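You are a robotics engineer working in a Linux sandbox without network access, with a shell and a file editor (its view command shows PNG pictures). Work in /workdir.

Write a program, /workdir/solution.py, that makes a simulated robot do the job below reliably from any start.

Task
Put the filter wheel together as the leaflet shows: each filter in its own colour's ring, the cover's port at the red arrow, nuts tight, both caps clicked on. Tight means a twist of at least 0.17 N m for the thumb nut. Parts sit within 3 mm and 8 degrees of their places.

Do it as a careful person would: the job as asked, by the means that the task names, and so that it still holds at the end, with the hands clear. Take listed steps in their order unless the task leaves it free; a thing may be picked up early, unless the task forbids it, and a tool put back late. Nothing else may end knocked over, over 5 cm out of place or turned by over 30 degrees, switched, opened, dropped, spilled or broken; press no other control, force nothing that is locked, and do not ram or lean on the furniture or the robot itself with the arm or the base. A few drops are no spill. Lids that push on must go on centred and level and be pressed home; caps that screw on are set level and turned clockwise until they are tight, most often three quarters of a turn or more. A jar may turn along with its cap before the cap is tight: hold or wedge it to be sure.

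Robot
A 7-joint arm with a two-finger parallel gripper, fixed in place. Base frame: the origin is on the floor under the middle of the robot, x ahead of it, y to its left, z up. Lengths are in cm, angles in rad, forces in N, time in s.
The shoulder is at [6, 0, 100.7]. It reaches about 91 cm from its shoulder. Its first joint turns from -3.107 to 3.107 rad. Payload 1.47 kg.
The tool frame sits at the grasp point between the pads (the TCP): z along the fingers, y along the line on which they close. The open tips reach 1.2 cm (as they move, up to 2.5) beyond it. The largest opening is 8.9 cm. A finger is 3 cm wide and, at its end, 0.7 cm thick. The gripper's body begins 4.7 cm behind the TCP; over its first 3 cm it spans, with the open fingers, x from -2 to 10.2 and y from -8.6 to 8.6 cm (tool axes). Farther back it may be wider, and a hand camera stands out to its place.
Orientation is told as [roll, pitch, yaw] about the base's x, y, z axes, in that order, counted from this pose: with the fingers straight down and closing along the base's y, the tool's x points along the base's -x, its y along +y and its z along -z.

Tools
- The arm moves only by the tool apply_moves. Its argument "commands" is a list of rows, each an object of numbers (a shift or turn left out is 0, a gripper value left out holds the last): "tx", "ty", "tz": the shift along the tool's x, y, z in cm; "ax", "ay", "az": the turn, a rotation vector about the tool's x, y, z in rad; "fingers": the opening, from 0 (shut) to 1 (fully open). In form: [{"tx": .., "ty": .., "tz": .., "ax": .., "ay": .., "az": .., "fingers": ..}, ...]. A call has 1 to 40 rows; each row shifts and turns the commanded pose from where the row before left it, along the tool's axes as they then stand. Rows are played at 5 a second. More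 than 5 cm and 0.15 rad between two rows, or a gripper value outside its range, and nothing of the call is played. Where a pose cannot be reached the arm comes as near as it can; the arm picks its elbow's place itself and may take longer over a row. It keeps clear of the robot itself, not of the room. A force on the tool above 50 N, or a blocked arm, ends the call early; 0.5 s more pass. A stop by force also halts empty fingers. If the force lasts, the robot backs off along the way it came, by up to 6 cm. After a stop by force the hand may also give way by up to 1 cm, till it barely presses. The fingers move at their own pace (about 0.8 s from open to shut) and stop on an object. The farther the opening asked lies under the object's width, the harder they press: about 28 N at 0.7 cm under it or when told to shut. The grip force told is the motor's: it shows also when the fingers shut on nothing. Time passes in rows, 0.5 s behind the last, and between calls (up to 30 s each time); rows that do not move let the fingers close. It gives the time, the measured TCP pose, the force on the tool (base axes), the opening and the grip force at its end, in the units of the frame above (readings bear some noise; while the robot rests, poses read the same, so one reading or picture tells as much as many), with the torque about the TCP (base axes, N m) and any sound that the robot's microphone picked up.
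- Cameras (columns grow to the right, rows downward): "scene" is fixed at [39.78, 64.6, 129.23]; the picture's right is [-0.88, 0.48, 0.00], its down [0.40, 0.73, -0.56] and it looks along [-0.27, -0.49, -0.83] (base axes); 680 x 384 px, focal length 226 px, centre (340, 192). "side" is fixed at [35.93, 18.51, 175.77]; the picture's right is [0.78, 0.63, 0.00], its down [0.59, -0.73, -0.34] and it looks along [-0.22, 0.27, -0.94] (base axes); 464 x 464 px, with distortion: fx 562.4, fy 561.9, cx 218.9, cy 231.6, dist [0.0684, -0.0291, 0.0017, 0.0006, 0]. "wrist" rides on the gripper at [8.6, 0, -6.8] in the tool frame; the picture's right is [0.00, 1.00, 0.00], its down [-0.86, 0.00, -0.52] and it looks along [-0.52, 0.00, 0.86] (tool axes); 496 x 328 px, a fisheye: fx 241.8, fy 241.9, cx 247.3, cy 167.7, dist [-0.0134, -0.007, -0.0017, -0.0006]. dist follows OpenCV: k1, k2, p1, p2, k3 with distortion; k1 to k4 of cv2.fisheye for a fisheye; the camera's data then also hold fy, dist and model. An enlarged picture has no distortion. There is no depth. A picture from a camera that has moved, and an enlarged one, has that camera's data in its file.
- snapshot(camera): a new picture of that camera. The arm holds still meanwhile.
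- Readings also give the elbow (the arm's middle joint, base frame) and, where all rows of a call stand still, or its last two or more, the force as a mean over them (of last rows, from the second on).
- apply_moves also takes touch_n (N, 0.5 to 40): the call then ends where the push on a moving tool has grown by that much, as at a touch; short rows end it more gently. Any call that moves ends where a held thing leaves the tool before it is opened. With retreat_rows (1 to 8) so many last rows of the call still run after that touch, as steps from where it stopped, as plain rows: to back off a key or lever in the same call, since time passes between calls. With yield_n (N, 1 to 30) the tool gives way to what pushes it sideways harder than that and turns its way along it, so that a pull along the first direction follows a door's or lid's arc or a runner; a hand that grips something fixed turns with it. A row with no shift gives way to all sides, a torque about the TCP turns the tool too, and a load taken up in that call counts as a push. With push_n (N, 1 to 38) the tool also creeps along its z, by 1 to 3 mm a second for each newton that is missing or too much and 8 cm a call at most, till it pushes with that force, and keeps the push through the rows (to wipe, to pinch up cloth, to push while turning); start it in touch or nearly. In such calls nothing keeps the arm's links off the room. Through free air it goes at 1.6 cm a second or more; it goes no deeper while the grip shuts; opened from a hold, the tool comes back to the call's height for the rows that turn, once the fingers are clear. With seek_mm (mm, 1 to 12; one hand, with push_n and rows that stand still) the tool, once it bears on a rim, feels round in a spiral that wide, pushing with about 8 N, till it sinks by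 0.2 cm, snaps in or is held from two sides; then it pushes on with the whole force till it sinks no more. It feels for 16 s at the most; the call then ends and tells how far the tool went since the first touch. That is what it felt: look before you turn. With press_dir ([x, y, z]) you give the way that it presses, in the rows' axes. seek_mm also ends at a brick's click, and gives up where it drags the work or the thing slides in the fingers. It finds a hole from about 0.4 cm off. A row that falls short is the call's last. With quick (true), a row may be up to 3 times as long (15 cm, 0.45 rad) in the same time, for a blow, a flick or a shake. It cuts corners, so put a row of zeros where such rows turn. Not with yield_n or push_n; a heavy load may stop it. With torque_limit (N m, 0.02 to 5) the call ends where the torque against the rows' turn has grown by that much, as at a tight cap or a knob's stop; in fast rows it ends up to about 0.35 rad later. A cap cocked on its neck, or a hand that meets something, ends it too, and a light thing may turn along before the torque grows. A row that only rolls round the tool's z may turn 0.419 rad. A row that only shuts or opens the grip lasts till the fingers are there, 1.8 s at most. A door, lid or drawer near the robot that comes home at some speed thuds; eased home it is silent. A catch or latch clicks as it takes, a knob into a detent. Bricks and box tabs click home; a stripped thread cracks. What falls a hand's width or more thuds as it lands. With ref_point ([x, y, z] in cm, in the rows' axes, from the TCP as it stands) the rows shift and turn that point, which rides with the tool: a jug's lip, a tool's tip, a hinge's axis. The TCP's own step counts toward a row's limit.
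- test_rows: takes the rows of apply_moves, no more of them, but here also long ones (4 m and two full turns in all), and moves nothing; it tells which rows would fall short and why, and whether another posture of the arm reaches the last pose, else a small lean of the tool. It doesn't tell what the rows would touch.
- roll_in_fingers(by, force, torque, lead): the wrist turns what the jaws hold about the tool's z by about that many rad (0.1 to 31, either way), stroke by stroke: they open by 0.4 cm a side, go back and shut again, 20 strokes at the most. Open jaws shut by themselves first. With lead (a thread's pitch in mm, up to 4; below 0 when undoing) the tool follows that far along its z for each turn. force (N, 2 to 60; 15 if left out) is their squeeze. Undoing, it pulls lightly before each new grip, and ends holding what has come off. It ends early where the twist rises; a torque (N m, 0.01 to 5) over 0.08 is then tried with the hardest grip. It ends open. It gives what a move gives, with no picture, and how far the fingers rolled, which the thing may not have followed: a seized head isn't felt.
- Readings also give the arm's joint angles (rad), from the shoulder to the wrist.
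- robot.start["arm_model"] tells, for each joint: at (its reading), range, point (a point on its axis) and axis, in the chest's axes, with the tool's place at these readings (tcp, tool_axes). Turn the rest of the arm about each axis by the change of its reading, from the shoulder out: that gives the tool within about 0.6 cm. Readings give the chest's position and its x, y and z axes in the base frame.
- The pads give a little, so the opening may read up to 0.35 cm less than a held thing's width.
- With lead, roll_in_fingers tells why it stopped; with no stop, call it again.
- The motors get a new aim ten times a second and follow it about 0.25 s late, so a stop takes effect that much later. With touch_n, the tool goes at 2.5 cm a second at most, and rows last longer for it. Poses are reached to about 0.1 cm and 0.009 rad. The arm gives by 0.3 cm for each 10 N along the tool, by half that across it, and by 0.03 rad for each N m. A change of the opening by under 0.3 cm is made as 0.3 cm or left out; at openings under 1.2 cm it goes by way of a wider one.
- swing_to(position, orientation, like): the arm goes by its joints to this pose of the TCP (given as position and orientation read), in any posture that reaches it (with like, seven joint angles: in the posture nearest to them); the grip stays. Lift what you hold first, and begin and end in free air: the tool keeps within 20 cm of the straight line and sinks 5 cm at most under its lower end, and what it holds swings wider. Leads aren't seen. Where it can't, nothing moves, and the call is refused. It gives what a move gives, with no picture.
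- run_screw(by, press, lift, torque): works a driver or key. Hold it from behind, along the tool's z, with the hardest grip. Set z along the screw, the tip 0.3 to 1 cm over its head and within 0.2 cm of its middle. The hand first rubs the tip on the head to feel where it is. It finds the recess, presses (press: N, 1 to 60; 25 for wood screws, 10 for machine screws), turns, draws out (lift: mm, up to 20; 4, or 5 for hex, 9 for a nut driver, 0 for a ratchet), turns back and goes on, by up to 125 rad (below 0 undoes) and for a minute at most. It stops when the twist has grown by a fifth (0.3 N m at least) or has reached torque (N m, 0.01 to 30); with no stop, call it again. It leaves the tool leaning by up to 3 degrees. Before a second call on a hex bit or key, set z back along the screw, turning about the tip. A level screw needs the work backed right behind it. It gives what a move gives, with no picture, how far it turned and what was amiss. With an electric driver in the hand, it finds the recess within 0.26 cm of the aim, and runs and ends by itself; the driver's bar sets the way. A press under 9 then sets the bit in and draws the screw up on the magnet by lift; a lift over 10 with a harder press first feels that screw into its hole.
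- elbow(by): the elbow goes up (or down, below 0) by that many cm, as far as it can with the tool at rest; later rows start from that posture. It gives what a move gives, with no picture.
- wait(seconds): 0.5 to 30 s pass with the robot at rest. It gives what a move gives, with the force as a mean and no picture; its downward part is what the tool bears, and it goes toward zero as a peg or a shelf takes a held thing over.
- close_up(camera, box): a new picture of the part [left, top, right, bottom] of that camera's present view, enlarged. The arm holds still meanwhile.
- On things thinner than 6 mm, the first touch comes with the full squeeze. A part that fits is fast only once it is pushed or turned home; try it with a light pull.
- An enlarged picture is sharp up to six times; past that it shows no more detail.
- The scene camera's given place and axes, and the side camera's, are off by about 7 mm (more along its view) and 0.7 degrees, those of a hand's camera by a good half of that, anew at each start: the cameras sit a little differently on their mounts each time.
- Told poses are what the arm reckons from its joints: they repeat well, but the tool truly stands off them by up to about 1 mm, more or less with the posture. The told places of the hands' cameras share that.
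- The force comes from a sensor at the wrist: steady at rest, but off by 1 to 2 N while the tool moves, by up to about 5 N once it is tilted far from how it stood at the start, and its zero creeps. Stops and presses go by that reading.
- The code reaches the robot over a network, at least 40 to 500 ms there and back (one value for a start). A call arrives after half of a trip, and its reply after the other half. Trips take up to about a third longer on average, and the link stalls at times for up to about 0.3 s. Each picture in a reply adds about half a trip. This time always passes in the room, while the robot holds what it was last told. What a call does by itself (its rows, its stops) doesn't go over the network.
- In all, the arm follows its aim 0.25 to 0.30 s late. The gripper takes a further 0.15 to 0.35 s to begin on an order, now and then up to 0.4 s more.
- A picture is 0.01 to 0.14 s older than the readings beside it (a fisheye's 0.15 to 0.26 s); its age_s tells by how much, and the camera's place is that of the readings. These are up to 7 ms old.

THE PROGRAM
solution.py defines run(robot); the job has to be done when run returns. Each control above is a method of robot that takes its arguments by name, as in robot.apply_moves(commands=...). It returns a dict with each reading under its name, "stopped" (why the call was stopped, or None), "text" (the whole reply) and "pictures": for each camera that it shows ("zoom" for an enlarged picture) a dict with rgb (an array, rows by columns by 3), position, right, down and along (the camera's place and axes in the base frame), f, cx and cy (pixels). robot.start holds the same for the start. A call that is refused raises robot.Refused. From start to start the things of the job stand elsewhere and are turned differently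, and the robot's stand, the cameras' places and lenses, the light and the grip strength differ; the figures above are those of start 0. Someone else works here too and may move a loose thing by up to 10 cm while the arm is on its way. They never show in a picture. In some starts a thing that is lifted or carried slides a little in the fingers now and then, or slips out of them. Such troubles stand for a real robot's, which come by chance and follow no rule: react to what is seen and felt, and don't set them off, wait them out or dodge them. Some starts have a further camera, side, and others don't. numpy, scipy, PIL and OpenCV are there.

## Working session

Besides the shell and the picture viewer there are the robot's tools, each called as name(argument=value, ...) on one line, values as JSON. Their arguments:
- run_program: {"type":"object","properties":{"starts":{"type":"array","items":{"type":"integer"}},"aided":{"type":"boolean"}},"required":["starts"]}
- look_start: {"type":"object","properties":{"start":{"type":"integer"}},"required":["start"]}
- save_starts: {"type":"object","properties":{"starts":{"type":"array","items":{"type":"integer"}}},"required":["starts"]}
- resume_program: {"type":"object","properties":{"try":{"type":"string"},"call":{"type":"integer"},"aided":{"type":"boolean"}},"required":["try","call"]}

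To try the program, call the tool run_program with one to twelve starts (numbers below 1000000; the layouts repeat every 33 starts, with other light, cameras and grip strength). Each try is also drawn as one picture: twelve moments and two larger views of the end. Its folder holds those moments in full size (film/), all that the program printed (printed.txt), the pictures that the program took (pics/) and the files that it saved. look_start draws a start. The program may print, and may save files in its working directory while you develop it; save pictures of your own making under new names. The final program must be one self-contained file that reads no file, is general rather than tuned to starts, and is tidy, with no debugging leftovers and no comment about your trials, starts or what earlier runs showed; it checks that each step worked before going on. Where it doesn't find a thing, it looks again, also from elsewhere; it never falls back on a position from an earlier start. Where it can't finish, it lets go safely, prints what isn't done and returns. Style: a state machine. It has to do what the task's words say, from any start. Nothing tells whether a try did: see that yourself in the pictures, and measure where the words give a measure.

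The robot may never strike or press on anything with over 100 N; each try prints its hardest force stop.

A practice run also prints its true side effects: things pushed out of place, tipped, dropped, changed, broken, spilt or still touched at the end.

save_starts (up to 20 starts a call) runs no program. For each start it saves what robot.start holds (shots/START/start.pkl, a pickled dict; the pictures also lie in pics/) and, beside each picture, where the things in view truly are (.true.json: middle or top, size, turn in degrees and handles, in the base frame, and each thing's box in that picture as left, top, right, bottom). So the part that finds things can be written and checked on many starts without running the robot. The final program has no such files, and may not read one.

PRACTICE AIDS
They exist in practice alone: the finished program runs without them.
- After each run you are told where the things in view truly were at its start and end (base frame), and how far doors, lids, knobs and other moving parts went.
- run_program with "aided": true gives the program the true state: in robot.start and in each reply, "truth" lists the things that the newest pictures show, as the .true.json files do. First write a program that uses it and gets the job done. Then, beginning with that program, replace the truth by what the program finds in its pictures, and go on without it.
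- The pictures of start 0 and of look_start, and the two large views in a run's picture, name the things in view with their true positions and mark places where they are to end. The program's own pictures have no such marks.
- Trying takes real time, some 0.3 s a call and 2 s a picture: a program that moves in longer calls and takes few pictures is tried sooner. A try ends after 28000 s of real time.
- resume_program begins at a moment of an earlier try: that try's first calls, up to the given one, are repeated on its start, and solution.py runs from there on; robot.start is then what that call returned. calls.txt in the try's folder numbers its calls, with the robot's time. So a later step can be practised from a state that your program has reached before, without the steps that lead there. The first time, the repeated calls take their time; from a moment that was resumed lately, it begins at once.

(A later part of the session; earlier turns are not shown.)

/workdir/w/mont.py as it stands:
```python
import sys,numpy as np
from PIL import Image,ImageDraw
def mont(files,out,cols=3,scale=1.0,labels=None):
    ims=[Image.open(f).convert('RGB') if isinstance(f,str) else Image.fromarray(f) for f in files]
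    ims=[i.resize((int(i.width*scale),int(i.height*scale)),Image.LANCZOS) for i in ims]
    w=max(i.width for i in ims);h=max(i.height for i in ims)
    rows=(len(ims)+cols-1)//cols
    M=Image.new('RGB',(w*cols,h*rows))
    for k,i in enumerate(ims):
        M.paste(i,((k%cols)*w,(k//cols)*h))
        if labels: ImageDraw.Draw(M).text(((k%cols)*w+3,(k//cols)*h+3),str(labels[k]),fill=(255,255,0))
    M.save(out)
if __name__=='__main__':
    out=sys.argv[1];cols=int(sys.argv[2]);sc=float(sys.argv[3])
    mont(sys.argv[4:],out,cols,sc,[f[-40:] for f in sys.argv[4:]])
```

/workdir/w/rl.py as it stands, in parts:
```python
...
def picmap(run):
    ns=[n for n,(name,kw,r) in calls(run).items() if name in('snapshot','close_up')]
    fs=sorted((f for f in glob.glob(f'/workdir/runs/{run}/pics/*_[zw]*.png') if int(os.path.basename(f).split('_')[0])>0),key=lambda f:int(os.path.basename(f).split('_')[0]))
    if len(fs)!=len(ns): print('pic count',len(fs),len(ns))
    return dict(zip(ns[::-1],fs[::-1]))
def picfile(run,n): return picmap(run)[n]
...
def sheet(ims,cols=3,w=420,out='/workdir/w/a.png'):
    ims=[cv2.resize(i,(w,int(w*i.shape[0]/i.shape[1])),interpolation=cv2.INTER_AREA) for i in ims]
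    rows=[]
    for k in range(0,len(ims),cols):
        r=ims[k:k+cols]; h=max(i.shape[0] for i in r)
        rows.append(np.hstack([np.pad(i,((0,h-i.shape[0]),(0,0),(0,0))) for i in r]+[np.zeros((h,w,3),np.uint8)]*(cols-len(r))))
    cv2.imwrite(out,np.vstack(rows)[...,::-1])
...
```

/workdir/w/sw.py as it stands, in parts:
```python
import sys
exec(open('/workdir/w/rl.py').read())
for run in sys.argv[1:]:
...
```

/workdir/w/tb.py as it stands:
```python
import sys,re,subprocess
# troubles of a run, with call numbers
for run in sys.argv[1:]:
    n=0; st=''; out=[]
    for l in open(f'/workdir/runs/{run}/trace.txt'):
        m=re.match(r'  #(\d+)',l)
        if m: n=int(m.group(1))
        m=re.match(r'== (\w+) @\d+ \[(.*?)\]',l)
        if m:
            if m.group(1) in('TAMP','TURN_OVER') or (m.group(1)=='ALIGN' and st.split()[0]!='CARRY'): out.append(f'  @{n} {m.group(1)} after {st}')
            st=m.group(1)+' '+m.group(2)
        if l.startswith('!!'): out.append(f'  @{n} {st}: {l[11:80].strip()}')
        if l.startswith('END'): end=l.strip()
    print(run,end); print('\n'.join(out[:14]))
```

run_program(starts=[175,178,186,0,1,2,3,4,5,6,7,8], aided=true)

```text
start 175: the program ran to its end; ended at 168 s after 82 calls; force stops 0; side effects: none; picture: runs/028_start175/film.png
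truly, at the start (base frame, cm): filter wheel base middle [12.4, 51.6, 78.6], turned 85.0 degrees; filter disc middle [-12.3, 35.3, 75.0], turned 5.0 degrees; camera filter middle [34.7, 43.7, 74.7], turned -6.0 degrees; camera filter middle [19.9, 37.3, 74.7], turned 122.0 degrees; camera filter middle [50.2, 32.8, 74.7], turned 47.0 degrees; camera filter middle [51.9, 45.4, 74.7], turned -152.0 degrees; camera filter middle [36.8, 30.7, 74.7], turned 0.0 degrees; camera filter middle [31.5, 36.8, 74.7], turned 6.0 degrees; wheel cover middle [-10.3, 54.0, 77.1], turned 2.0 degrees; shaft cap middle [28.9, 48.5, 74.6], turned -3.0 degrees; thumb nut middle [27.0, 53.7, 74.7], turned -176.0 degrees; thumb nut middle [41.9, 42.2, 74.7], turned 39.0 degrees; dust cap middle [38.6, 59.3, 74.6], turned -5.0 degrees; leaflet middle [19.0, 77.8, 87.3], turned -7.0 degrees
truly, at the end (base frame, cm): filter wheel base middle [12.4, 51.6, 78.6], turned 85.0 degrees; filter disc middle [12.4, 51.6, 79.4], turned 86.0 degrees; camera filter middle [34.7, 43.7, 74.7], turned -6.0 degrees; camera filter middle [19.9, 37.3, 74.7], turned 122.0 degrees; camera filter middle [50.2, 32.8, 74.7], turned 47.0 degrees; camera filter middle [51.9, 45.4, 74.7], turned -152.0 degrees; camera filter middle [36.8, 30.7, 74.7], turned 0.0 degrees; camera filter middle [31.5, 36.8, 74.7], turned 6.0 degrees; wheel cover middle [-10.3, 54.0, 77.1], turned 2.0 degrees; shaft cap middle [28.9, 48.5, 74.6], turned -3.0 degrees; thumb nut middle [27.0, 53.7, 74.7], turned -176.0 degrees; thumb nut middle [41.9, 42.2, 74.7], turned 39.0 degrees; dust cap middle [38.6, 59.3, 74.6], turned -5.0 degrees; leaflet middle [19.0, 77.8, 87.3], turned -7.0 degrees
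disc onto the shaft: the arm did not get there: out of reach
The filter wheel is put together.

start 178: the program ran to its end; ended at 735 s after 277 calls; force stops 0; side effects: none; picture: runs/028_start178/film.png
truly, at the start (base frame, cm): filter wheel base middle [37.1, 53.2, 78.6], turned -43.0 degrees; filter disc middle [13.5, 52.3, 75.0], turned 41.0 degrees; camera filter middle [52.4, 35.2, 74.7], turned -66.0 degrees; camera filter middle [29.1, 32.1, 74.7], turned 103.0 degrees; camera filter middle [46.3, 18.2, 74.7], turned -132.0 degrees; camera filter middle [56.6, 26.5, 74.7], turned 76.0 degrees; camera filter middle [39.1, 22.6, 74.7], turned 40.0 degrees; camera filter middle [31.2, 40.6, 74.7], turned -26.0 degrees; wheel cover middle [24.5, 75.4, 77.1], turned -20.0 degrees; shaft cap middle [46.2, 38.7, 74.6], turned 65.0 degrees; thumb nut middle [61.7, 36.6, 74.7], turned -154.0 degrees; thumb nut middle [68.2, 33.7, 74.7], turned 101.0 degrees; dust cap middle [59.3, 43.3, 74.6], turned 6.0 degrees
truly, at the end (base frame, cm): filter wheel base middle [37.1, 53.2, 78.6], turned -43.0 degrees; filter disc middle [37.1, 53.3, 79.4], turned -43.0 degrees; camera filter middle [52.4, 35.2, 74.7], turned -66.0 degrees; camera filter middle [29.1, 32.1, 74.7], turned 103.0 degrees; camera filter middle [46.3, 18.2, 74.7], turned -132.0 degrees; camera filter middle [56.6, 26.5, 74.7], turned 76.0 degrees; camera filter middle [39.1, 22.6, 74.7], turned 40.0 degrees; camera filter middle [31.2, 40.6, 74.7], turned -26.0 degrees; wheel cover middle [24.5, 75.4, 77.1], turned -20.0 degrees; shaft cap middle [37.1, 53.2, 81.0], turned -18.0 degrees; thumb nut middle [61.7, 36.6, 74.7], turned -154.0 degrees; thumb nut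 middle [68.2, 33.7, 74.7], turned 101.0 degrees; dust cap middle [59.3, 43.3, 74.6], turned 6.0 degrees; leaflet middle [64.6, 69.9, 87.3], turned -44.0 degrees
shaft cap: no way to reach both the part and its seat
shaft cap: the fingers did not close on the part
shaft cap: the part is not where it was
The filter wheel is put together.

start 186: the program ran to its end; ended at 998 s after 703 calls; force stops 0; side effects: none; picture: runs/028_start186/film.png
truly, at the start (base frame, cm): filter wheel base middle [14.6, 48.8, 78.6], turned -126.0 degrees; filter disc middle [-13.2, 32.3, 75.0], turned -141.0 degrees; camera filter middle [37.7, 46.8, 74.7], turned -21.0 degrees; camera filter middle [21.3, 29.8, 74.7], turned 72.0 degrees; camera filter middle [46.6, 33.7, 74.7], turned 27.0 degrees; camera filter middle [53.8, 49.2, 74.7], turned -57.0 degrees; camera filter middle [41.6, 28.4, 74.7], turned 116.0 degrees; camera filter middle [32.7, 44.4, 74.7], turned 3.0 degrees; wheel cover middle [-11.4, 50.7, 77.1], turned -1.0 degrees; shaft cap middle [32.0, 50.0, 74.6], turned 2.0 degrees; thumb nut middle [31.7, 55.3, 74.7], turned -18.0 degrees; thumb nut middle [47.3, 51.7, 74.7], turned -47.0 degrees; dust cap middle [31.5, 67.4, 74.6], turned -175.0 degrees; leaflet middle [0.9, 75.0, 87.3], turned 4.0 degrees
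truly, at the end (base frame, cm): filter wheel base middle [14.6, 48.8, 78.6], turned -126.0 degrees; filter disc middle [-7.8, 38.4, 77.2], turned -143.0 degrees; camera filter middle [37.7, 46.8, 74.7], turned -21.0 degrees; camera filter middle [21.3, 29.8, 74.7], turned 72.0 degrees; camera filter middle [46.6, 33.7, 74.7], turned 27.0 degrees; camera filter middle [53.8, 49.2, 74.7], turned -57.0 degrees; camera filter middle [41.6, 28.4, 74.7], turned 116.0 degrees; camera filter middle [32.7, 44.4, 74.7], turned 3.0 degrees; wheel cover middle [-11.5, 51.2, 77.1], turned -1.0 degrees; shaft cap middle [32.0, 50.0, 74.6], turned 2.0 degrees; thumb nut middle [31.7, 55.3, 74.7], turned -18.0 degrees; thumb nut middle [47.3, 51.7, 74.7], turned -47.0 degrees; dust cap middle [31.5, 67.4, 74.6], turned -175.0 degrees
disc onto the shaft: the arm did not get there: out of reach
disc onto the shaft: the part has slipped out of the fingers
disc onto the shaft: the part is not to be found
disc onto the shaft: the part is not to be found
disc onto the shaft: the part is not to be found
disc onto the shaft: the part is not to be found
disc onto the shaft: the part is not to be found
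disc onto the shaft: the part is not to be found
disc onto the shaft: the part is not to be found
disc onto the shaft: the part is not to be found
disc onto the shaft: the part is not to be found
disc onto the shaft: the part is not to be found
Not done: disc onto the shaft

start 0: the program ran to its end; ended at 204 s after 117 calls; force stops 0; side effects: none; picture: runs/028_start0/film.png
truly, at the start (base frame, cm): filter wheel base middle [13.7, 43.4, 78.6], turned 1.0 degrees; filter disc middle [-14.8, 36.6, 75.0], turned -89.0 degrees; camera filter middle [32.7, 42.2, 74.7], turned -4.0 degrees; camera filter middle [30.7, 33.2, 74.7], turned 74.0 degrees; camera filter middle [53.5, 38.9, 74.7], turned 174.0 degrees; camera filter middle [39.7, 43.4, 74.7], turned 20.0 degrees; camera filter middle [36.2, 35.7, 74.7], turned -112.0 degrees; camera filter middle [17.6, 30.5, 74.7], turned 109.0 degrees; wheel cover middle [-8.7, 54.6, 77.1], turned 1.0 degrees; shaft cap middle [31.6, 50.6, 74.6], turned -60.0 degrees; thumb nut middle [35.9, 49.5, 74.7], turned -7.0 degrees; thumb nut middle [42.8, 57.8, 74.7], turned 2.0 degrees; dust cap middle [28.3, 57.7, 74.6], turned -79.0 degrees
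truly, at the end (base frame, cm): filter wheel base middle [13.7, 43.4, 78.6], turned 1.0 degrees; filter disc middle [-1.0, 42.3, 78.8], turned -49.0 degrees; camera filter middle [32.7, 42.2, 74.7], turned -4.0 degrees; camera filter middle [30.7, 33.2, 74.7], turned 74.0 degrees; camera filter middle [53.5, 38.9, 74.7], turned 174.0 degrees; camera filter middle [39.7, 43.4, 74.7], turned 20.0 degrees; camera filter middle [36.2, 35.7, 74.7], turned -112.0 degrees; camera filter middle [17.6, 30.5, 74.7], turned 109.0 degrees; wheel cover middle [-8.7, 54.6, 77.1], turned 1.0 degrees; shaft cap middle [31.6, 50.6, 74.6], turned -60.0 degrees; thumb nut middle [35.9, 49.5, 74.7], turned -7.0 degrees; thumb nut middle [42.8, 57.8, 74.7], turned 2.0 degrees; dust cap middle [28.3, 57.7, 74.6], turned -79.0 degrees; leaflet middle [4.8, 77.8, 87.3], turned 12.0 degrees
disc onto the shaft: the part has slipped out of the fingers
Not done: disc onto the shaft

start 1: the program ran to its end; ended at 124 s after 71 calls; force stops 0; side effects: none; picture: runs/028_start1/film.png
truly, at the start (base frame, cm): filter wheel base middle [18.0, 47.2, 78.6], turned 3.0 degrees; filter disc middle [-3.2, 35.2, 75.0], turned 7.0 degrees; camera filter middle [42.7, 38.4, 74.7], turned 102.0 degrees; camera filter middle [28.4, 34.7, 74.7], turned -61.0 degrees; camera filter middle [51.3, 34.3, 74.7], turned -152.0 degrees; camera filter middle [49.2, 40.1, 74.7], turned -169.0 degrees; camera filter middle [43.7, 27.9, 74.7], turned 88.0 degrees; camera filter middle [35.4, 40.7, 74.7], turned 139.0 degrees; wheel cover middle [-6.0, 59.6, 77.1], turned 7.0 degrees; shaft cap middle [37.5, 58.3, 74.6], turned 159.0 degrees; thumb nut middle [35.7, 46.9,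 74.7], turned -15.0 degrees; thumb nut middle [47.3, 50.6, 74.7], turned -34.0 degrees; dust cap middle [21.5, 64.4, 74.6], turned 46.0 degrees
truly, at the end (base frame, cm): filter wheel base middle [18.0, 47.2, 78.6], turned 3.0 degrees; filter disc middle [3.6, 41.9, 77.3], turned 4.0 degrees; camera filter middle [42.7, 38.4, 74.7], turned 102.0 degrees; camera filter middle [28.4, 34.7, 74.7], turned -61.0 degrees; camera filter middle [51.3, 34.3, 74.7], turned -152.0 degrees; camera filter middle [49.2, 40.1, 74.7], turned -169.0 degrees; camera filter middle [43.7, 27.9, 74.7], turned 88.0 degrees; camera filter middle [35.4, 40.7, 74.7], turned 139.0 degrees; wheel cover middle [-6.0, 59.6, 77.1], turned 7.0 degrees; shaft cap middle [37.5, 58.3, 74.6], turned 159.0 degrees; thumb nut middle [35.7, 46.9, 74.7], turned -15.0 degrees; thumb nut middle [47.3, 50.6, 74.7], turned -34.0 degrees; dust cap middle [21.5, 64.4, 74.6], turned 46.0 degrees; leaflet middle [16.9, 81.2, 87.3], turned -2.0 degrees
Not done: disc onto the shaft

start 2: the program ran to its end; ended at 130 s after 76 calls; force stops 0; side effects: none; picture: runs/028_start2/film.png
truly, at the start (base frame, cm): filter wheel base middle [16.5, 49.8, 78.6], turned -89.0 degrees; filter disc middle [-2.4, 33.5, 75.0], turned 58.0 degrees; camera filter middle [32.9, 49.2, 74.7], turned -39.0 degrees; camera filter middle [17.6, 34.9, 74.7], turned 132.0 degrees; camera filter middle [55.7, 36.8, 74.7], turned 178.0 degrees; camera filter middle [54.2, 53.6, 74.7], turned 152.0 degrees; camera filter middle [31.6, 29.5, 74.7], turned -123.0 degrees; camera filter middle [37.2, 38.9, 74.7], turned -74.0 degrees; wheel cover middle [-5.4, 61.6, 77.1], turned 1.0 degrees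; shaft cap middle [29.5, 39.5, 74.6], turned -9.0 degrees; thumb nut middle [43.5, 58.3, 74.7], turned 28.0 degrees; thumb nut middle [41.4, 51.9, 74.7], turned -130.0 degrees; dust cap middle [34.9, 57.2, 74.6], turned 98.0 degrees; leaflet middle [29.6, 75.1, 87.3], turned 4.0 degrees
truly, at the end (base frame, cm): filter wheel base middle [16.5, 49.8, 78.6], turned -89.0 degrees; filter disc middle [6.1, 43.7, 77.8], turned -28.0 degrees; camera filter middle [32.9, 49.2, 74.7], turned -39.0 degrees; camera filter middle [17.6, 34.9, 74.7], turned 132.0 degrees; camera filter middle [55.7, 36.8, 74.7], turned 178.0 degrees; camera filter middle [54.2, 53.6, 74.7], turned 152.0 degrees; camera filter middle [31.6, 29.5, 74.7], turned -123.0 degrees; camera filter middle [37.2, 38.9, 74.7], turned -74.0 degrees; wheel cover middle [-5.4, 61.6, 77.1], turned 1.0 degrees; shaft cap middle [29.5, 39.5, 74.6], turned -9.0 degrees; thumb nut middle [43.5, 58.3, 74.7], turned 28.0 degrees; thumb nut middle [41.4, 51.9, 74.7], turned -130.0 degrees; dust cap middle [34.9, 57.2, 74.6], turned 98.0 degrees; leaflet middle [29.6, 75.1, 87.3], turned 4.0 degrees
Not done: disc onto the shaft

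start 3: the program ran to its end; ended at 130 s after 69 calls; force stops 0; side effects: none; picture: runs/028_start3/film.png
truly, at the start (base frame, cm): filter wheel base middle [17.9, 58.7, 78.6], turned 85.0 degrees; filter disc middle [-6.1, 37.8, 75.0], turned -21.0 degrees; camera filter middle [42.2, 50.7, 74.7], turned 22.0 degrees; camera filter middle [26.7, 42.5, 74.7], turned 146.0 degrees; camera filter middle [54.0, 38.5, 74.7], turned -60.0 degrees; camera filter middle [50.7, 54.9, 74.7], turned -147.0 degrees; camera filter middle [24.6, 34.0, 74.7], turned -48.0 degrees; camera filter middle [31.3, 48.1, 74.7], turned -15.0 degrees; wheel cover middle [-3.5, 62.4, 77.1], turned 5.0 degrees; shaft cap middle [29.7, 53.9, 74.6], turned 80.0 degrees; thumb nut middle [42.0, 41.7, 74.7], turned -175.0 degrees; thumb nut middle [37.0, 43.6, 74.7], turned 100.0 degrees; dust cap middle [38.6, 62.9, 74.6], turned 174.0 degrees; leaflet middle [25.4, 83.7, 87.3], turned -5.0 degrees
truly, at the end (base frame, cm): filter wheel base middle [17.9, 58.7, 78.6], turned 85.0 degrees; filter disc middle [11.3, 55.4, 79.1], turned 65.0 degrees; camera filter middle [42.2, 50.7, 74.7], turned 22.0 degrees; camera filter middle [26.7, 42.5, 74.7], turned 146.0 degrees; camera filter middle [54.0, 38.5, 74.7], turned -60.0 degrees; camera filter middle [50.7, 54.9, 74.7], turned -147.0 degrees; camera filter middle [24.6, 34.0, 74.7], turned -48.0 degrees; camera filter middle [31.3, 48.1, 74.7], turned -15.0 degrees; wheel cover middle [-3.5, 62.4, 77.1], turned 5.0 degrees; shaft cap middle [29.7, 53.9, 74.6], turned 80.0 degrees; thumb nut middle [42.0, 41.7, 74.7], turned -175.0 degrees; thumb nut middle [37.0, 43.6, 74.7], turned 100.0 degrees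; dust cap middle [38.6, 62.9, 74.6], turned 174.0 degrees; leaflet middle [25.4, 83.7, 87.3], turned -5.0 degrees
Not done: disc onto the shaft

start 4: the program ran to its end; ended at 139 s after 74 calls; force stops 0; side effects: none; picture: runs/028_start4/film.png
truly, at the start (base frame, cm): filter wheel base middle [11.4, 41.7, 78.6], turned 96.0 degrees; filter disc middle [-10.6, 32.9, 75.0], turned 142.0 degrees; camera filter middle [24.7, 37.8, 74.7], turned -62.0 degrees; camera filter middle [24.5, 32.1, 74.7], turned 148.0 degrees; camera filter middle [40.4, 27.6, 74.7], turned 7.0 degrees; camera filter middle [36.8, 42.1, 74.7], turned -133.0 degrees; camera filter middle [32.8, 33.8, 74.7], turned 152.0 degrees; camera filter middle [29.8, 42.4, 74.7], turned 1.0 degrees; wheel cover middle [-9.8, 52.0, 77.1], turned -3.0 degrees; shaft cap middle [16.8, 58.2, 74.6], turned -58.0 degrees; thumb nut middle [34.2, 48.8, 74.7], turned 23.0 degrees; thumb nut middle [44.7, 51.9, 74.7], turned 140.0 degrees; dust cap middle [25.4, 61.3, 74.6], turned -74.0 degrees; leaflet middle [4.5, 79.6, 87.3], turned -5.0 degrees
truly, at the end (base frame, cm): filter wheel base middle [11.4, 41.7, 78.6], turned 96.0 degrees; filter disc middle [6.9, 41.0, 79.8], turned 101.0 degrees; camera filter middle [24.7, 37.8, 74.7], turned -62.0 degrees; camera filter middle [24.5, 32.1, 74.7], turned 148.0 degrees; camera filter middle [40.4, 27.6, 74.7], turned 7.0 degrees; camera filter middle [36.8, 42.1, 74.7], turned -133.0 degrees; camera filter middle [32.8, 33.8, 74.7], turned 152.0 degrees; camera filter middle [29.8, 42.4, 74.7], turned 1.0 degrees; wheel cover middle [-9.8, 52.0, 77.1], turned -3.0 degrees; shaft cap middle [16.8, 58.2, 74.6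], turned -58.0 degrees; thumb nut middle [34.2, 48.8, 74.7], turned 23.0 degrees; thumb nut middle [44.7, 51.9, 74.7], turned 140.0 degrees; dust cap middle [25.4, 61.3, 74.6], turned -74.0 degrees; leaflet middle [4.5, 79.6, 87.3], turned -5.0 degrees
Not done: disc onto the shaft

start 5: the program ran to its end; ended at 242 s after 125 calls; force stops 0; side effects: none; picture: runs/028_start5/film.png
truly, at the start (base frame, cm): filter wheel base middle [20.3, 39.5, 78.6], turned 78.0 degrees; filter disc middle [-5.7, 33.4, 75.0], turned 29.0 degrees; camera filter middle [39.2, 41.4, 74.7], turned 2.0 degrees; camera filter middle [34.3, 30.0, 74.7], turned 105.0 degrees; camera filter middle [52.0, 31.9, 74.7], turned -56.0 degrees; camera filter middle [49.1, 47.0, 74.7], turned -32.0 degrees; camera filter middle [33.5, 35.4, 74.7], turned -90.0 degrees; camera filter middle [34.5, 41.8, 74.7], turned -15.0 degrees; wheel cover middle [-7.3, 58.8, 77.1], turned 0.0 degrees; shaft cap middle [31.9, 58.7, 74.6], turned -19.0 degrees; thumb nut middle [39.8, 48.4, 74.7], turned -169.0 degrees; thumb nut middle [49.7, 55.3, 74.7], turned -21.0 degrees; dust cap middle [14.7, 58.3, 74.6], turned 10.0 degrees
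truly, at the end (base frame, cm): filter wheel base middle [20.3, 39.5, 78.6], turned 78.0 degrees; filter disc middle [20.3, 39.6, 79.4], turned 79.0 degrees; camera filter middle [39.2, 41.4, 74.7], turned 2.0 degrees; camera filter middle [34.3, 30.0, 74.7], turned 105.0 degrees; camera filter middle [52.0, 31.9, 74.7], turned -56.0 degrees; camera filter middle [49.1, 47.0, 74.7], turned -32.0 degrees; camera filter middle [33.5, 35.4, 74.7], turned -90.0 degrees; camera filter middle [34.5, 41.8, 74.7], turned -15.0 degrees; wheel cover middle [12.7, 49.3, 79.6], turned 47.0 degrees; shaft cap middle [31.9, 58.7, 74.6], turned -19.0 degrees; thumb nut middle [39.8, 48.4, 74.7], turned -169.0 degrees; thumb nut middle [49.7, 55.3, 74.7], turned -21.0 degrees; dust cap middle [14.7, 58.3, 74.6], turned 10.0 degrees; leaflet middle [14.5, 79.8, 87.3], turned -4.0 degrees
cover: the part has slipped out of the fingers
Not done: cover

start 6: the program ran to its end; ended at 206 s after 107 calls; force stops 0; side effects: none; picture: runs/028_start6/film.png
truly, at the start (base frame, cm): filter wheel base middle [12.2, 48.9, 78.6], turned -78.0 degrees; filter disc middle [-11.2, 37.3, 75.0], turned 179.0 degrees; camera filter middle [37.5, 46.1, 74.7], turned 2.0 degrees; camera filter middle [27.1, 53.2, 74.7], turned -13.0 degrees; camera filter middle [47.4, 38.0, 74.7], turned 171.0 degrees; camera filter middle [47.1, 44.1, 74.7], turned 74.0 degrees; camera filter middle [32.4, 37.7, 74.7], turned -60.0 degrees; camera filter middle [29.5, 42.5, 74.7], turned -2.0 degrees; wheel cover middle [-13.5, 60.5, 77.1], turned 15.0 degrees; shaft cap middle [33.4, 57.6, 74.6], turned 159.0 degrees; thumb nut middle [27.2, 70.6, 74.7], turned -63.0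 degrees; thumb nut middle [45.1, 56.6, 74.7], turned -150.0 degrees; dust cap middle [37.6, 68.3, 74.6], turned -20.0 degrees
truly, at the end (base frame, cm): filter wheel base middle [12.2, 48.9, 78.6], turned -78.0 degrees; filter disc middle [12.2, 48.9, 79.4], turned -78.0 degrees; camera filter middle [37.5, 46.1, 74.7], turned 2.0 degrees; camera filter middle [27.1, 53.2, 74.7], turned -13.0 degrees; camera filter middle [47.4, 38.0, 74.7], turned 171.0 degrees; camera filter middle [47.1, 44.1, 74.7], turned 74.0 degrees; camera filter middle [32.4, 37.7, 74.7], turned -60.0 degrees; camera filter middle [29.5, 42.5, 74.7], turned -2.0 degrees; wheel cover middle [-0.5, 56.5, 79.2], turned -26.0 degrees; shaft cap middle [33.4, 57.6, 74.6], turned 159.0 degrees; thumb nut middle [27.2, 70.6, 74.7], turned -63.0 degrees; thumb nut middle [45.1, 56.6, 74.7], turned -150.0 degrees; dust cap middle [37.6, 68.3, 74.6], turned -20.0 degrees; leaflet middle [11.5, 84.5, 87.3], turned 2.0 degrees
disc onto the shaft: the arm did not get there: out of reach
Not done: cover

start 7: the program ran to its end; ended at 247 s after 115 calls; force stops 0; side effects: none; picture: runs/028_start7/film.png
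truly, at the start (base frame, cm): filter wheel base middle [14.8, 54.3, 78.6], turned 90.0 degrees; filter disc middle [-17.6, 47.5, 75.0], turned -91.0 degrees; camera filter middle [35.5, 51.0, 74.7], turned -42.0 degrees; camera filter middle [23.9, 38.1, 74.7], turned 96.0 degrees; camera filter middle [45.3, 41.4, 74.7], turned 172.0 degrees; camera filter middle [52.6, 41.3, 74.7], turned -50.0 degrees; camera filter middle [37.1, 44.7, 74.7], turned -48.0 degrees; camera filter middle [28.3, 52.6, 74.7], turned 58.0 degrees; wheel cover middle [-8.5, 71.5, 77.1], turned 3.0 degrees; shaft cap middle [31.4, 61.9, 74.6], turned -4.0 degrees; thumb nut middle [30.3, 67.0, 74.7], turned 82.0 degrees; thumb nut middle [45.3, 57.3, 74.7], turned 1.0 degrees; dust cap middle [44.2, 51.8, 74.6], turned 77.0 degrees
truly, at the end (base frame, cm): filter wheel base middle [14.8, 54.3, 78.6], turned 90.0 degrees; filter disc middle [14.9, 54.3, 79.4], turned 91.0 degrees; camera filter middle [35.5, 51.0, 74.7], turned -42.0 degrees; camera filter middle [23.9, 38.1, 74.7], turned 96.0 degrees; camera filter middle [45.3, 41.4, 74.7], turned 172.0 degrees; camera filter middle [52.6, 41.3, 74.7], turned -50.0 degrees; camera filter middle [37.1, 44.7, 74.7], turned -48.0 degrees; camera filter middle [28.3, 52.6, 74.7], turned 58.0 degrees; wheel cover middle [5.9, 59.7, 79.8], turned 76.0 degrees; shaft cap middle [31.4, 61.9, 74.6], turned -4.0 degrees; thumb nut middle [30.3, 67.0, 74.7], turned 82.0 degrees; thumb nut middle [45.3, 57.3, 74.7], turned 1.0 degrees; dust cap middle [44.2, 51.8, 74.6], turned 77.0 degrees; leaflet middle [25.4, 89.2, 87.3], turned 1.0 degrees
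cover: the part is not where it was
Not done: cover

start 8: the program ran to its end; ended at 240 s after 113 calls; force stops 0; side effects: none; picture: runs/028_start8/film.png
truly, at the start (base frame, cm): filter wheel base middle [18.0, 53.3, 78.6], turned -2.0 degrees; filter disc middle [-14.3, 44.4, 75.0], turned -158.0 degrees; camera filter middle [45.7, 41.4, 74.7], turned 92.0 degrees; camera filter middle [24.7, 41.0, 74.7], turned -163.0 degrees; camera filter middle [51.2, 44.2, 74.7], turned 98.0 degrees; camera filter middle [41.4, 62.3, 74.7], turned 72.0 degrees; camera filter middle [32.2, 41.8, 74.7], turned -148.0 degrees; camera filter middle [32.9, 50.0, 74.7], turned -145.0 degrees; wheel cover middle [-12.9, 69.2, 77.1], turned -178.0 degrees; shaft cap middle [34.7, 59.1, 74.6], turned 22.0 degrees; thumb nut middle [39.9, 55.5, 74.7], turned -128.0 degrees; thumb nut middle [47.9, 61.2, 74.7], turned 13.0 degrees; dust cap middle [36.0, 68.5, 74.6], turned -87.0 degrees
truly, at the end (base frame, cm): filter wheel base middle [18.0, 53.3, 78.6], turned -2.0 degrees; filter disc middle [18.0, 53.3, 79.4], turned -2.0 degrees; camera filter middle [45.7, 41.4, 74.7], turned 92.0 degrees; camera filter middle [24.7, 41.0, 74.7], turned -163.0 degrees; camera filter middle [51.2, 44.2, 74.7], turned 98.0 degrees; camera filter middle [41.4, 62.3, 74.7], turned 72.0 degrees; camera filter middle [32.2, 41.8, 74.7], turned -148.0 degrees; camera filter middle [32.9, 50.0, 74.7], turned -145.0 degrees; wheel cover middle [12.5, 55.9, 82.3], turned 28.0 degrees; shaft cap middle [34.7, 59.1, 74.6], turned 22.0 degrees; thumb nut middle [39.9, 55.5, 74.7], turned -128.0 degrees; thumb nut middle [47.9, 61.2, 74.7], turned 13.0 degrees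; dust cap middle [36.0, 68.5, 74.6], turned -87.0 degrees; leaflet middle [27.1, 84.3, 87.3], turned -4.0 degrees
Not done: cover
```

```bash
cd /workdir; grep -h '^\*\*' runs/028_start[0-8]/trace.txt | grep -v PLAN | cut -c1-190 | sed "s/'size.*'yaw/yaw/; s/'box.*//"; python3 - <<'E'
exec(open('/workdir/w/rl.py').read())
ims=[]
for n in range(9):
    run=f'028_start{n}'; ks=sorted(picmap(run))
    for k in (ks[-5],ks[-3]):
        im=cv2.imread(picfile(run,k))[...,::-1].copy(); cv2.putText(im,f'{n}:{k}',(5,40),0,1.2,(255,255,0),2); ims.append(im)
sheet(ims,6,250)
E
```

```text
** DROP disc onto the shaft frac 0.30 row 8/10
** LANDED [{'name': 'filter disc', 'centre': [-12.6, 37.8, 75.0], yaw': -82.0, 'tilt': 0, 'foot_top_z': [74.0, 76.0]}]
** DROP disc onto the shaft frac 0.50 row 11/13
** LANDED [{'name': 'filter disc', 'centre': [-1.0, 42.3, 78.8], yaw': -49.0, 'tilt': 38, 'foot_top_z': [72.3, 85.3]}]
** DROP disc onto the shaft frac 0.45 row 11/13
** LANDED [{'name': 'filter disc', 'centre': [3.6, 41.9, 77.3], yaw': 4.0, 'tilt': 21, 'foot_top_z': [74.0, 80.6]}]
** DROP disc onto the shaft frac 0.60 row 14/16
** LANDED [{'name': 'filter disc', 'centre': [6.1, 43.7, 77.8], yaw': -28.0, 'tilt': 27, 'foot_top_z': [72.9, 82.7]}]
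** DROP disc onto the shaft frac 0.80 row 20/22
** LANDED [{'name': 'filter disc', 'centre': [11.3, 55.4, 79.1], yaw': 65.0, 'tilt': 4, 'foot_top_z': [77.5, 80.7]}]
** DROP disc onto the shaft frac 1.00 row 17/19
** LANDED [{'name': 'filter disc', 'centre': [6.9, 41.0, 79.8], yaw': 101.0, 'tilt': 13, 'foot_top_z': [77.2, 82.4]}]
** DROP cover frac 0.35 row 8/10
** LANDED [{'name': 'wheel cover', 'centre': [1.4, 56.5, 77.1], yaw': 20.0, 'tilt': 0, 'foot_top_z': [74.0, 80.2]}]
** DROP cover frac 0.55 row 12/14
** LANDED [{'name': 'wheel cover', 'centre': [12.7, 49.3, 79.6], yaw': 47.0, 'tilt': 22, 'foot_top_z': [73.4, 85.8]}]
** DROP cover frac 0.50 row 10/12
** LANDED [{'name': 'wheel cover', 'centre': [-0.5, 56.5, 79.2], yaw': -26.0, 'tilt': 18, 'foot_top_z': [73.1, 85.2]}]
** DROP cover frac 0.70 row 17/19
** LANDED [{'name': 'wheel cover', 'centre': [5.9, 59.7, 79.8], yaw': 76.0, 'tilt': 25, 'foot_top_z': [73.2, 86.5]}]
** DROP cover frac 0.92 row 25/27
** LANDED [{'name': 'wheel cover', 'centre': [12.5, 55.9, 82.3], yaw': 28.0, 'tilt': 9, 'foot_top_z': [77.9, 86.6]}]
```

View /workdir/w/a.png

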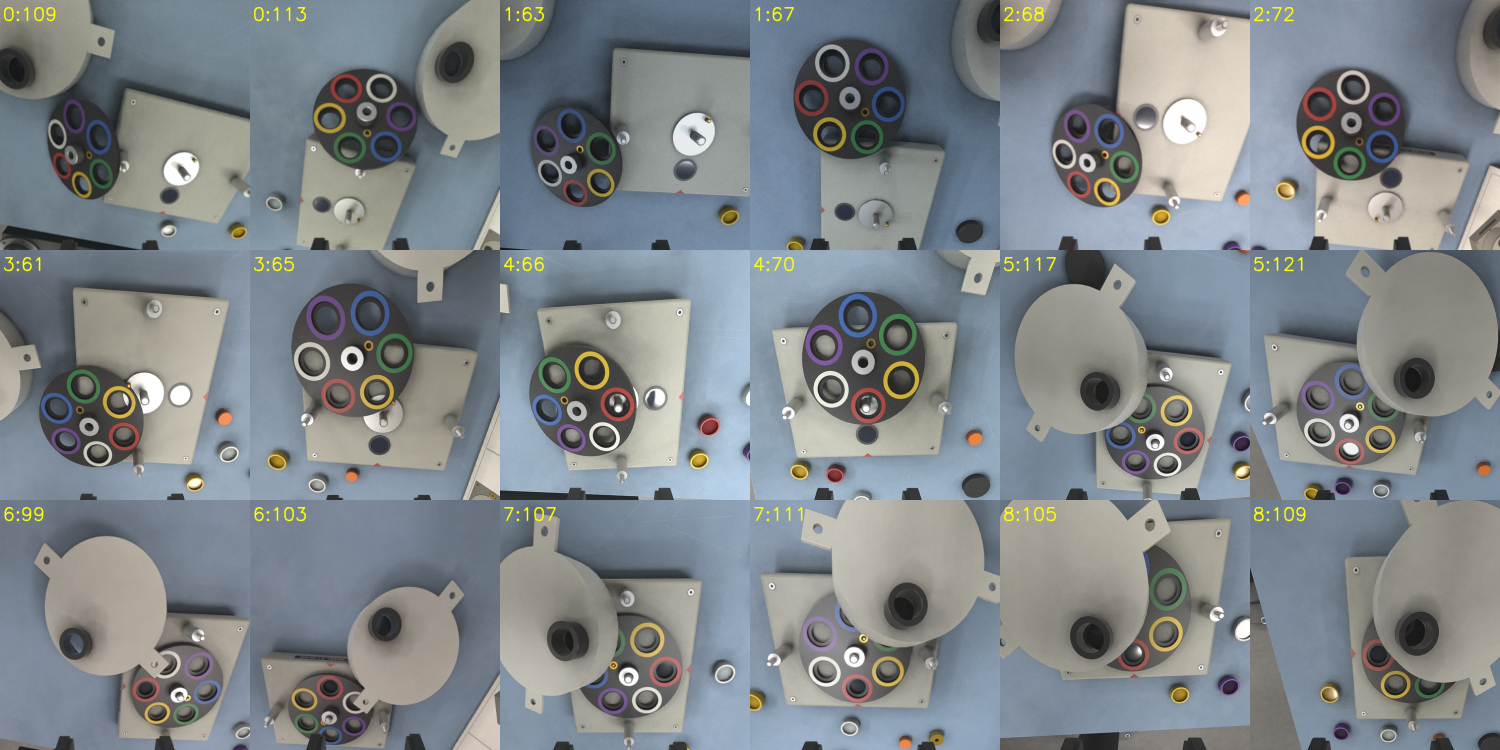

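```bash
cd /workdir; python3 w/tb.py 028_start175 028_start178 028_start186 028_start6 | cut -c1-150; grep -n -B7 -A3 'out of reach' runs/028_start175/trace.txt | cut -c1-330 | head -30; grep -B4 -A2 'out of reach' runs/028_start6/trace.txt | cut -c1-330 | head -12
```

```text
028_start175 END real 335s calls 82
  @55 GRASP disc onto the shaft: the arm did not get there: out of reach
028_start178 END real 1097s calls 277
  @81 APPROACH shaft cap: no way to reach both the part and its seat
  @99 GRASP shaft cap: the fingers did not close on the part
  @104 APPROACH shaft cap: the part is not where it was
  @123 TURN_OVER after GRASP shaft cap
  @146 TURN_OVER after GRASP shaft cap
  @169 TURN_OVER after GRASP shaft cap
  @192 TURN_OVER after GRASP shaft cap
  @215 TURN_OVER after GRASP shaft cap
  @239 TURN_OVER after GRASP shaft cap
028_start186 END real 1404s calls 703
  @51 GRASP disc onto the shaft: the arm did not get there: out of reach
  @68 CARRY disc onto the shaft: the part has slipped out of the fingers
  @129 SEARCH disc onto the shaft: the part is not to be found
  @191 SEARCH disc onto the shaft: the part is not to be found
  @255 SEARCH disc onto the shaft: the part is not to be found
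  @326 SEARCH disc onto the shaft: the part is not to be found
  @395 SEARCH disc onto the shaft: the part is not to be found
  @463 SEARCH disc onto the shaft: the part is not to be found
  @526 SEARCH disc onto the shaft: the part is not to be found
  @584 SEARCH disc onto the shaft: the part is not to be found
  @643 SEARCH disc onto the shaft: the part is not to be found
  @701 SEARCH disc onto the shaft: the part is not to be found
028_start6 END real 372s calls 107
  @58 GRASP disc onto the shaft: the arm did not get there: out of reach
80-** PLAN 10 {'steps': ['disc'], 'drops': {}}
81-== APPROACH @51 [disc onto the shaft] real 252s (calls 117s)
82-  #52 test_rows {}  (1s)
83-  #53 apply_moves[13]  t=109.5 p=[-12.36, 35.37, 88.46] o=[0.0, 0.002, -2.0] F=[-0.31, -0.29, -0.29] w=3.6/0.0 j=[ 2.28 -0.13 -0.23  2.43 -0.04  0.83  0.94]  (4s)
84-  #54 close_up {'box': [171, 54, 317, 191]}  (2s)
85-      confirm DISC s=0.98 n=587 p=[-12.27  35.32  74.07] yaw=65.5 tilt=0.000
86-== GRASP @54 [disc onto the shaft] real 260s (calls 124s)
87:  #55 apply_moves[25] {'touch_n': 5.0} t=113.6 p=[-12.27, 35.39, 84.04] o=[0.0, 0.003, -2.002] F=[-0.1, -0.4, -0.1] w=3.6/0.1 j=[ 2.89 -0.04 -0.84  2.48 -0.06  0.69  0.95] ["out of reach, approached as far as the arm can: row 11 (row 11: the arm would meet the robot's body; short by "] (3s)
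88:!! TROUBLE the arm did not get there: out of reach
89-== RECOVER @55 [disc onto the shaft] real 264s (calls 127s)
90-  #56 apply_moves[6]  t=115.5 p=[-12.25, 35.37, 88.51] o=[0.0, 0.003, -2.0] F=[0.06, -0.25, -0.19] w=3.6/0.1 j=[ 2.67 -0.15 -0.62  2.43 -0.12  0.84  1.  ]  (1s)
91-== APPROACH @56 [disc onto the shaft] real 265s (calls 129s)
  #56 apply_moves[12]  t=111.8 p=[-11.35, 37.28, 88.34] o=[0.005, 0.003, -1.932] F=[-0.51, -0.11, -0.19] w=3.6/0.0 j=[ 1.83 -0.08  0.18  2.38  0.01  0.84  0.79]  (4s)
  #57 close_up {'box': [175, 57, 322, 194]}  (3s)
      confirm DISC s=0.99 n=584 p=[-11.28  37.22  73.96] yaw=-120.8 tilt=0.000
== GRASP @57 [disc onto the shaft] real 261s (calls 128s)
  #58 apply_moves[25] {'touch_n': 5.0} t=115.6 p=[-11.3, 37.31, 84.91] o=[0.005, 0.003, -1.932] F=[-0.1, 0.2, -0.1] w=3.6/0.0 j=[ 2.43 -0.01 -0.42  2.42 -0.02  0.73  0.81] ["out of reach, approached as far as the arm can: row 9 (row 9: the arm would meet the robot's body; short by 0."] (2s)
!! TROUBLE the arm did not get there: out of reach
== RECOVER @58 [disc onto the shaft] real 263s (calls 130s)
  #59 apply_moves[5]  t=117.3 p=[-11.27, 37.38, 88.33] o=[0.0, -0.003, -1.932] F=[-0.2, -0.1, 0.42] w=3.6/0.1 j=[ 2.41 -0.08 -0.41  2.38 -0.04  0.84  0.83]  (1s)
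```

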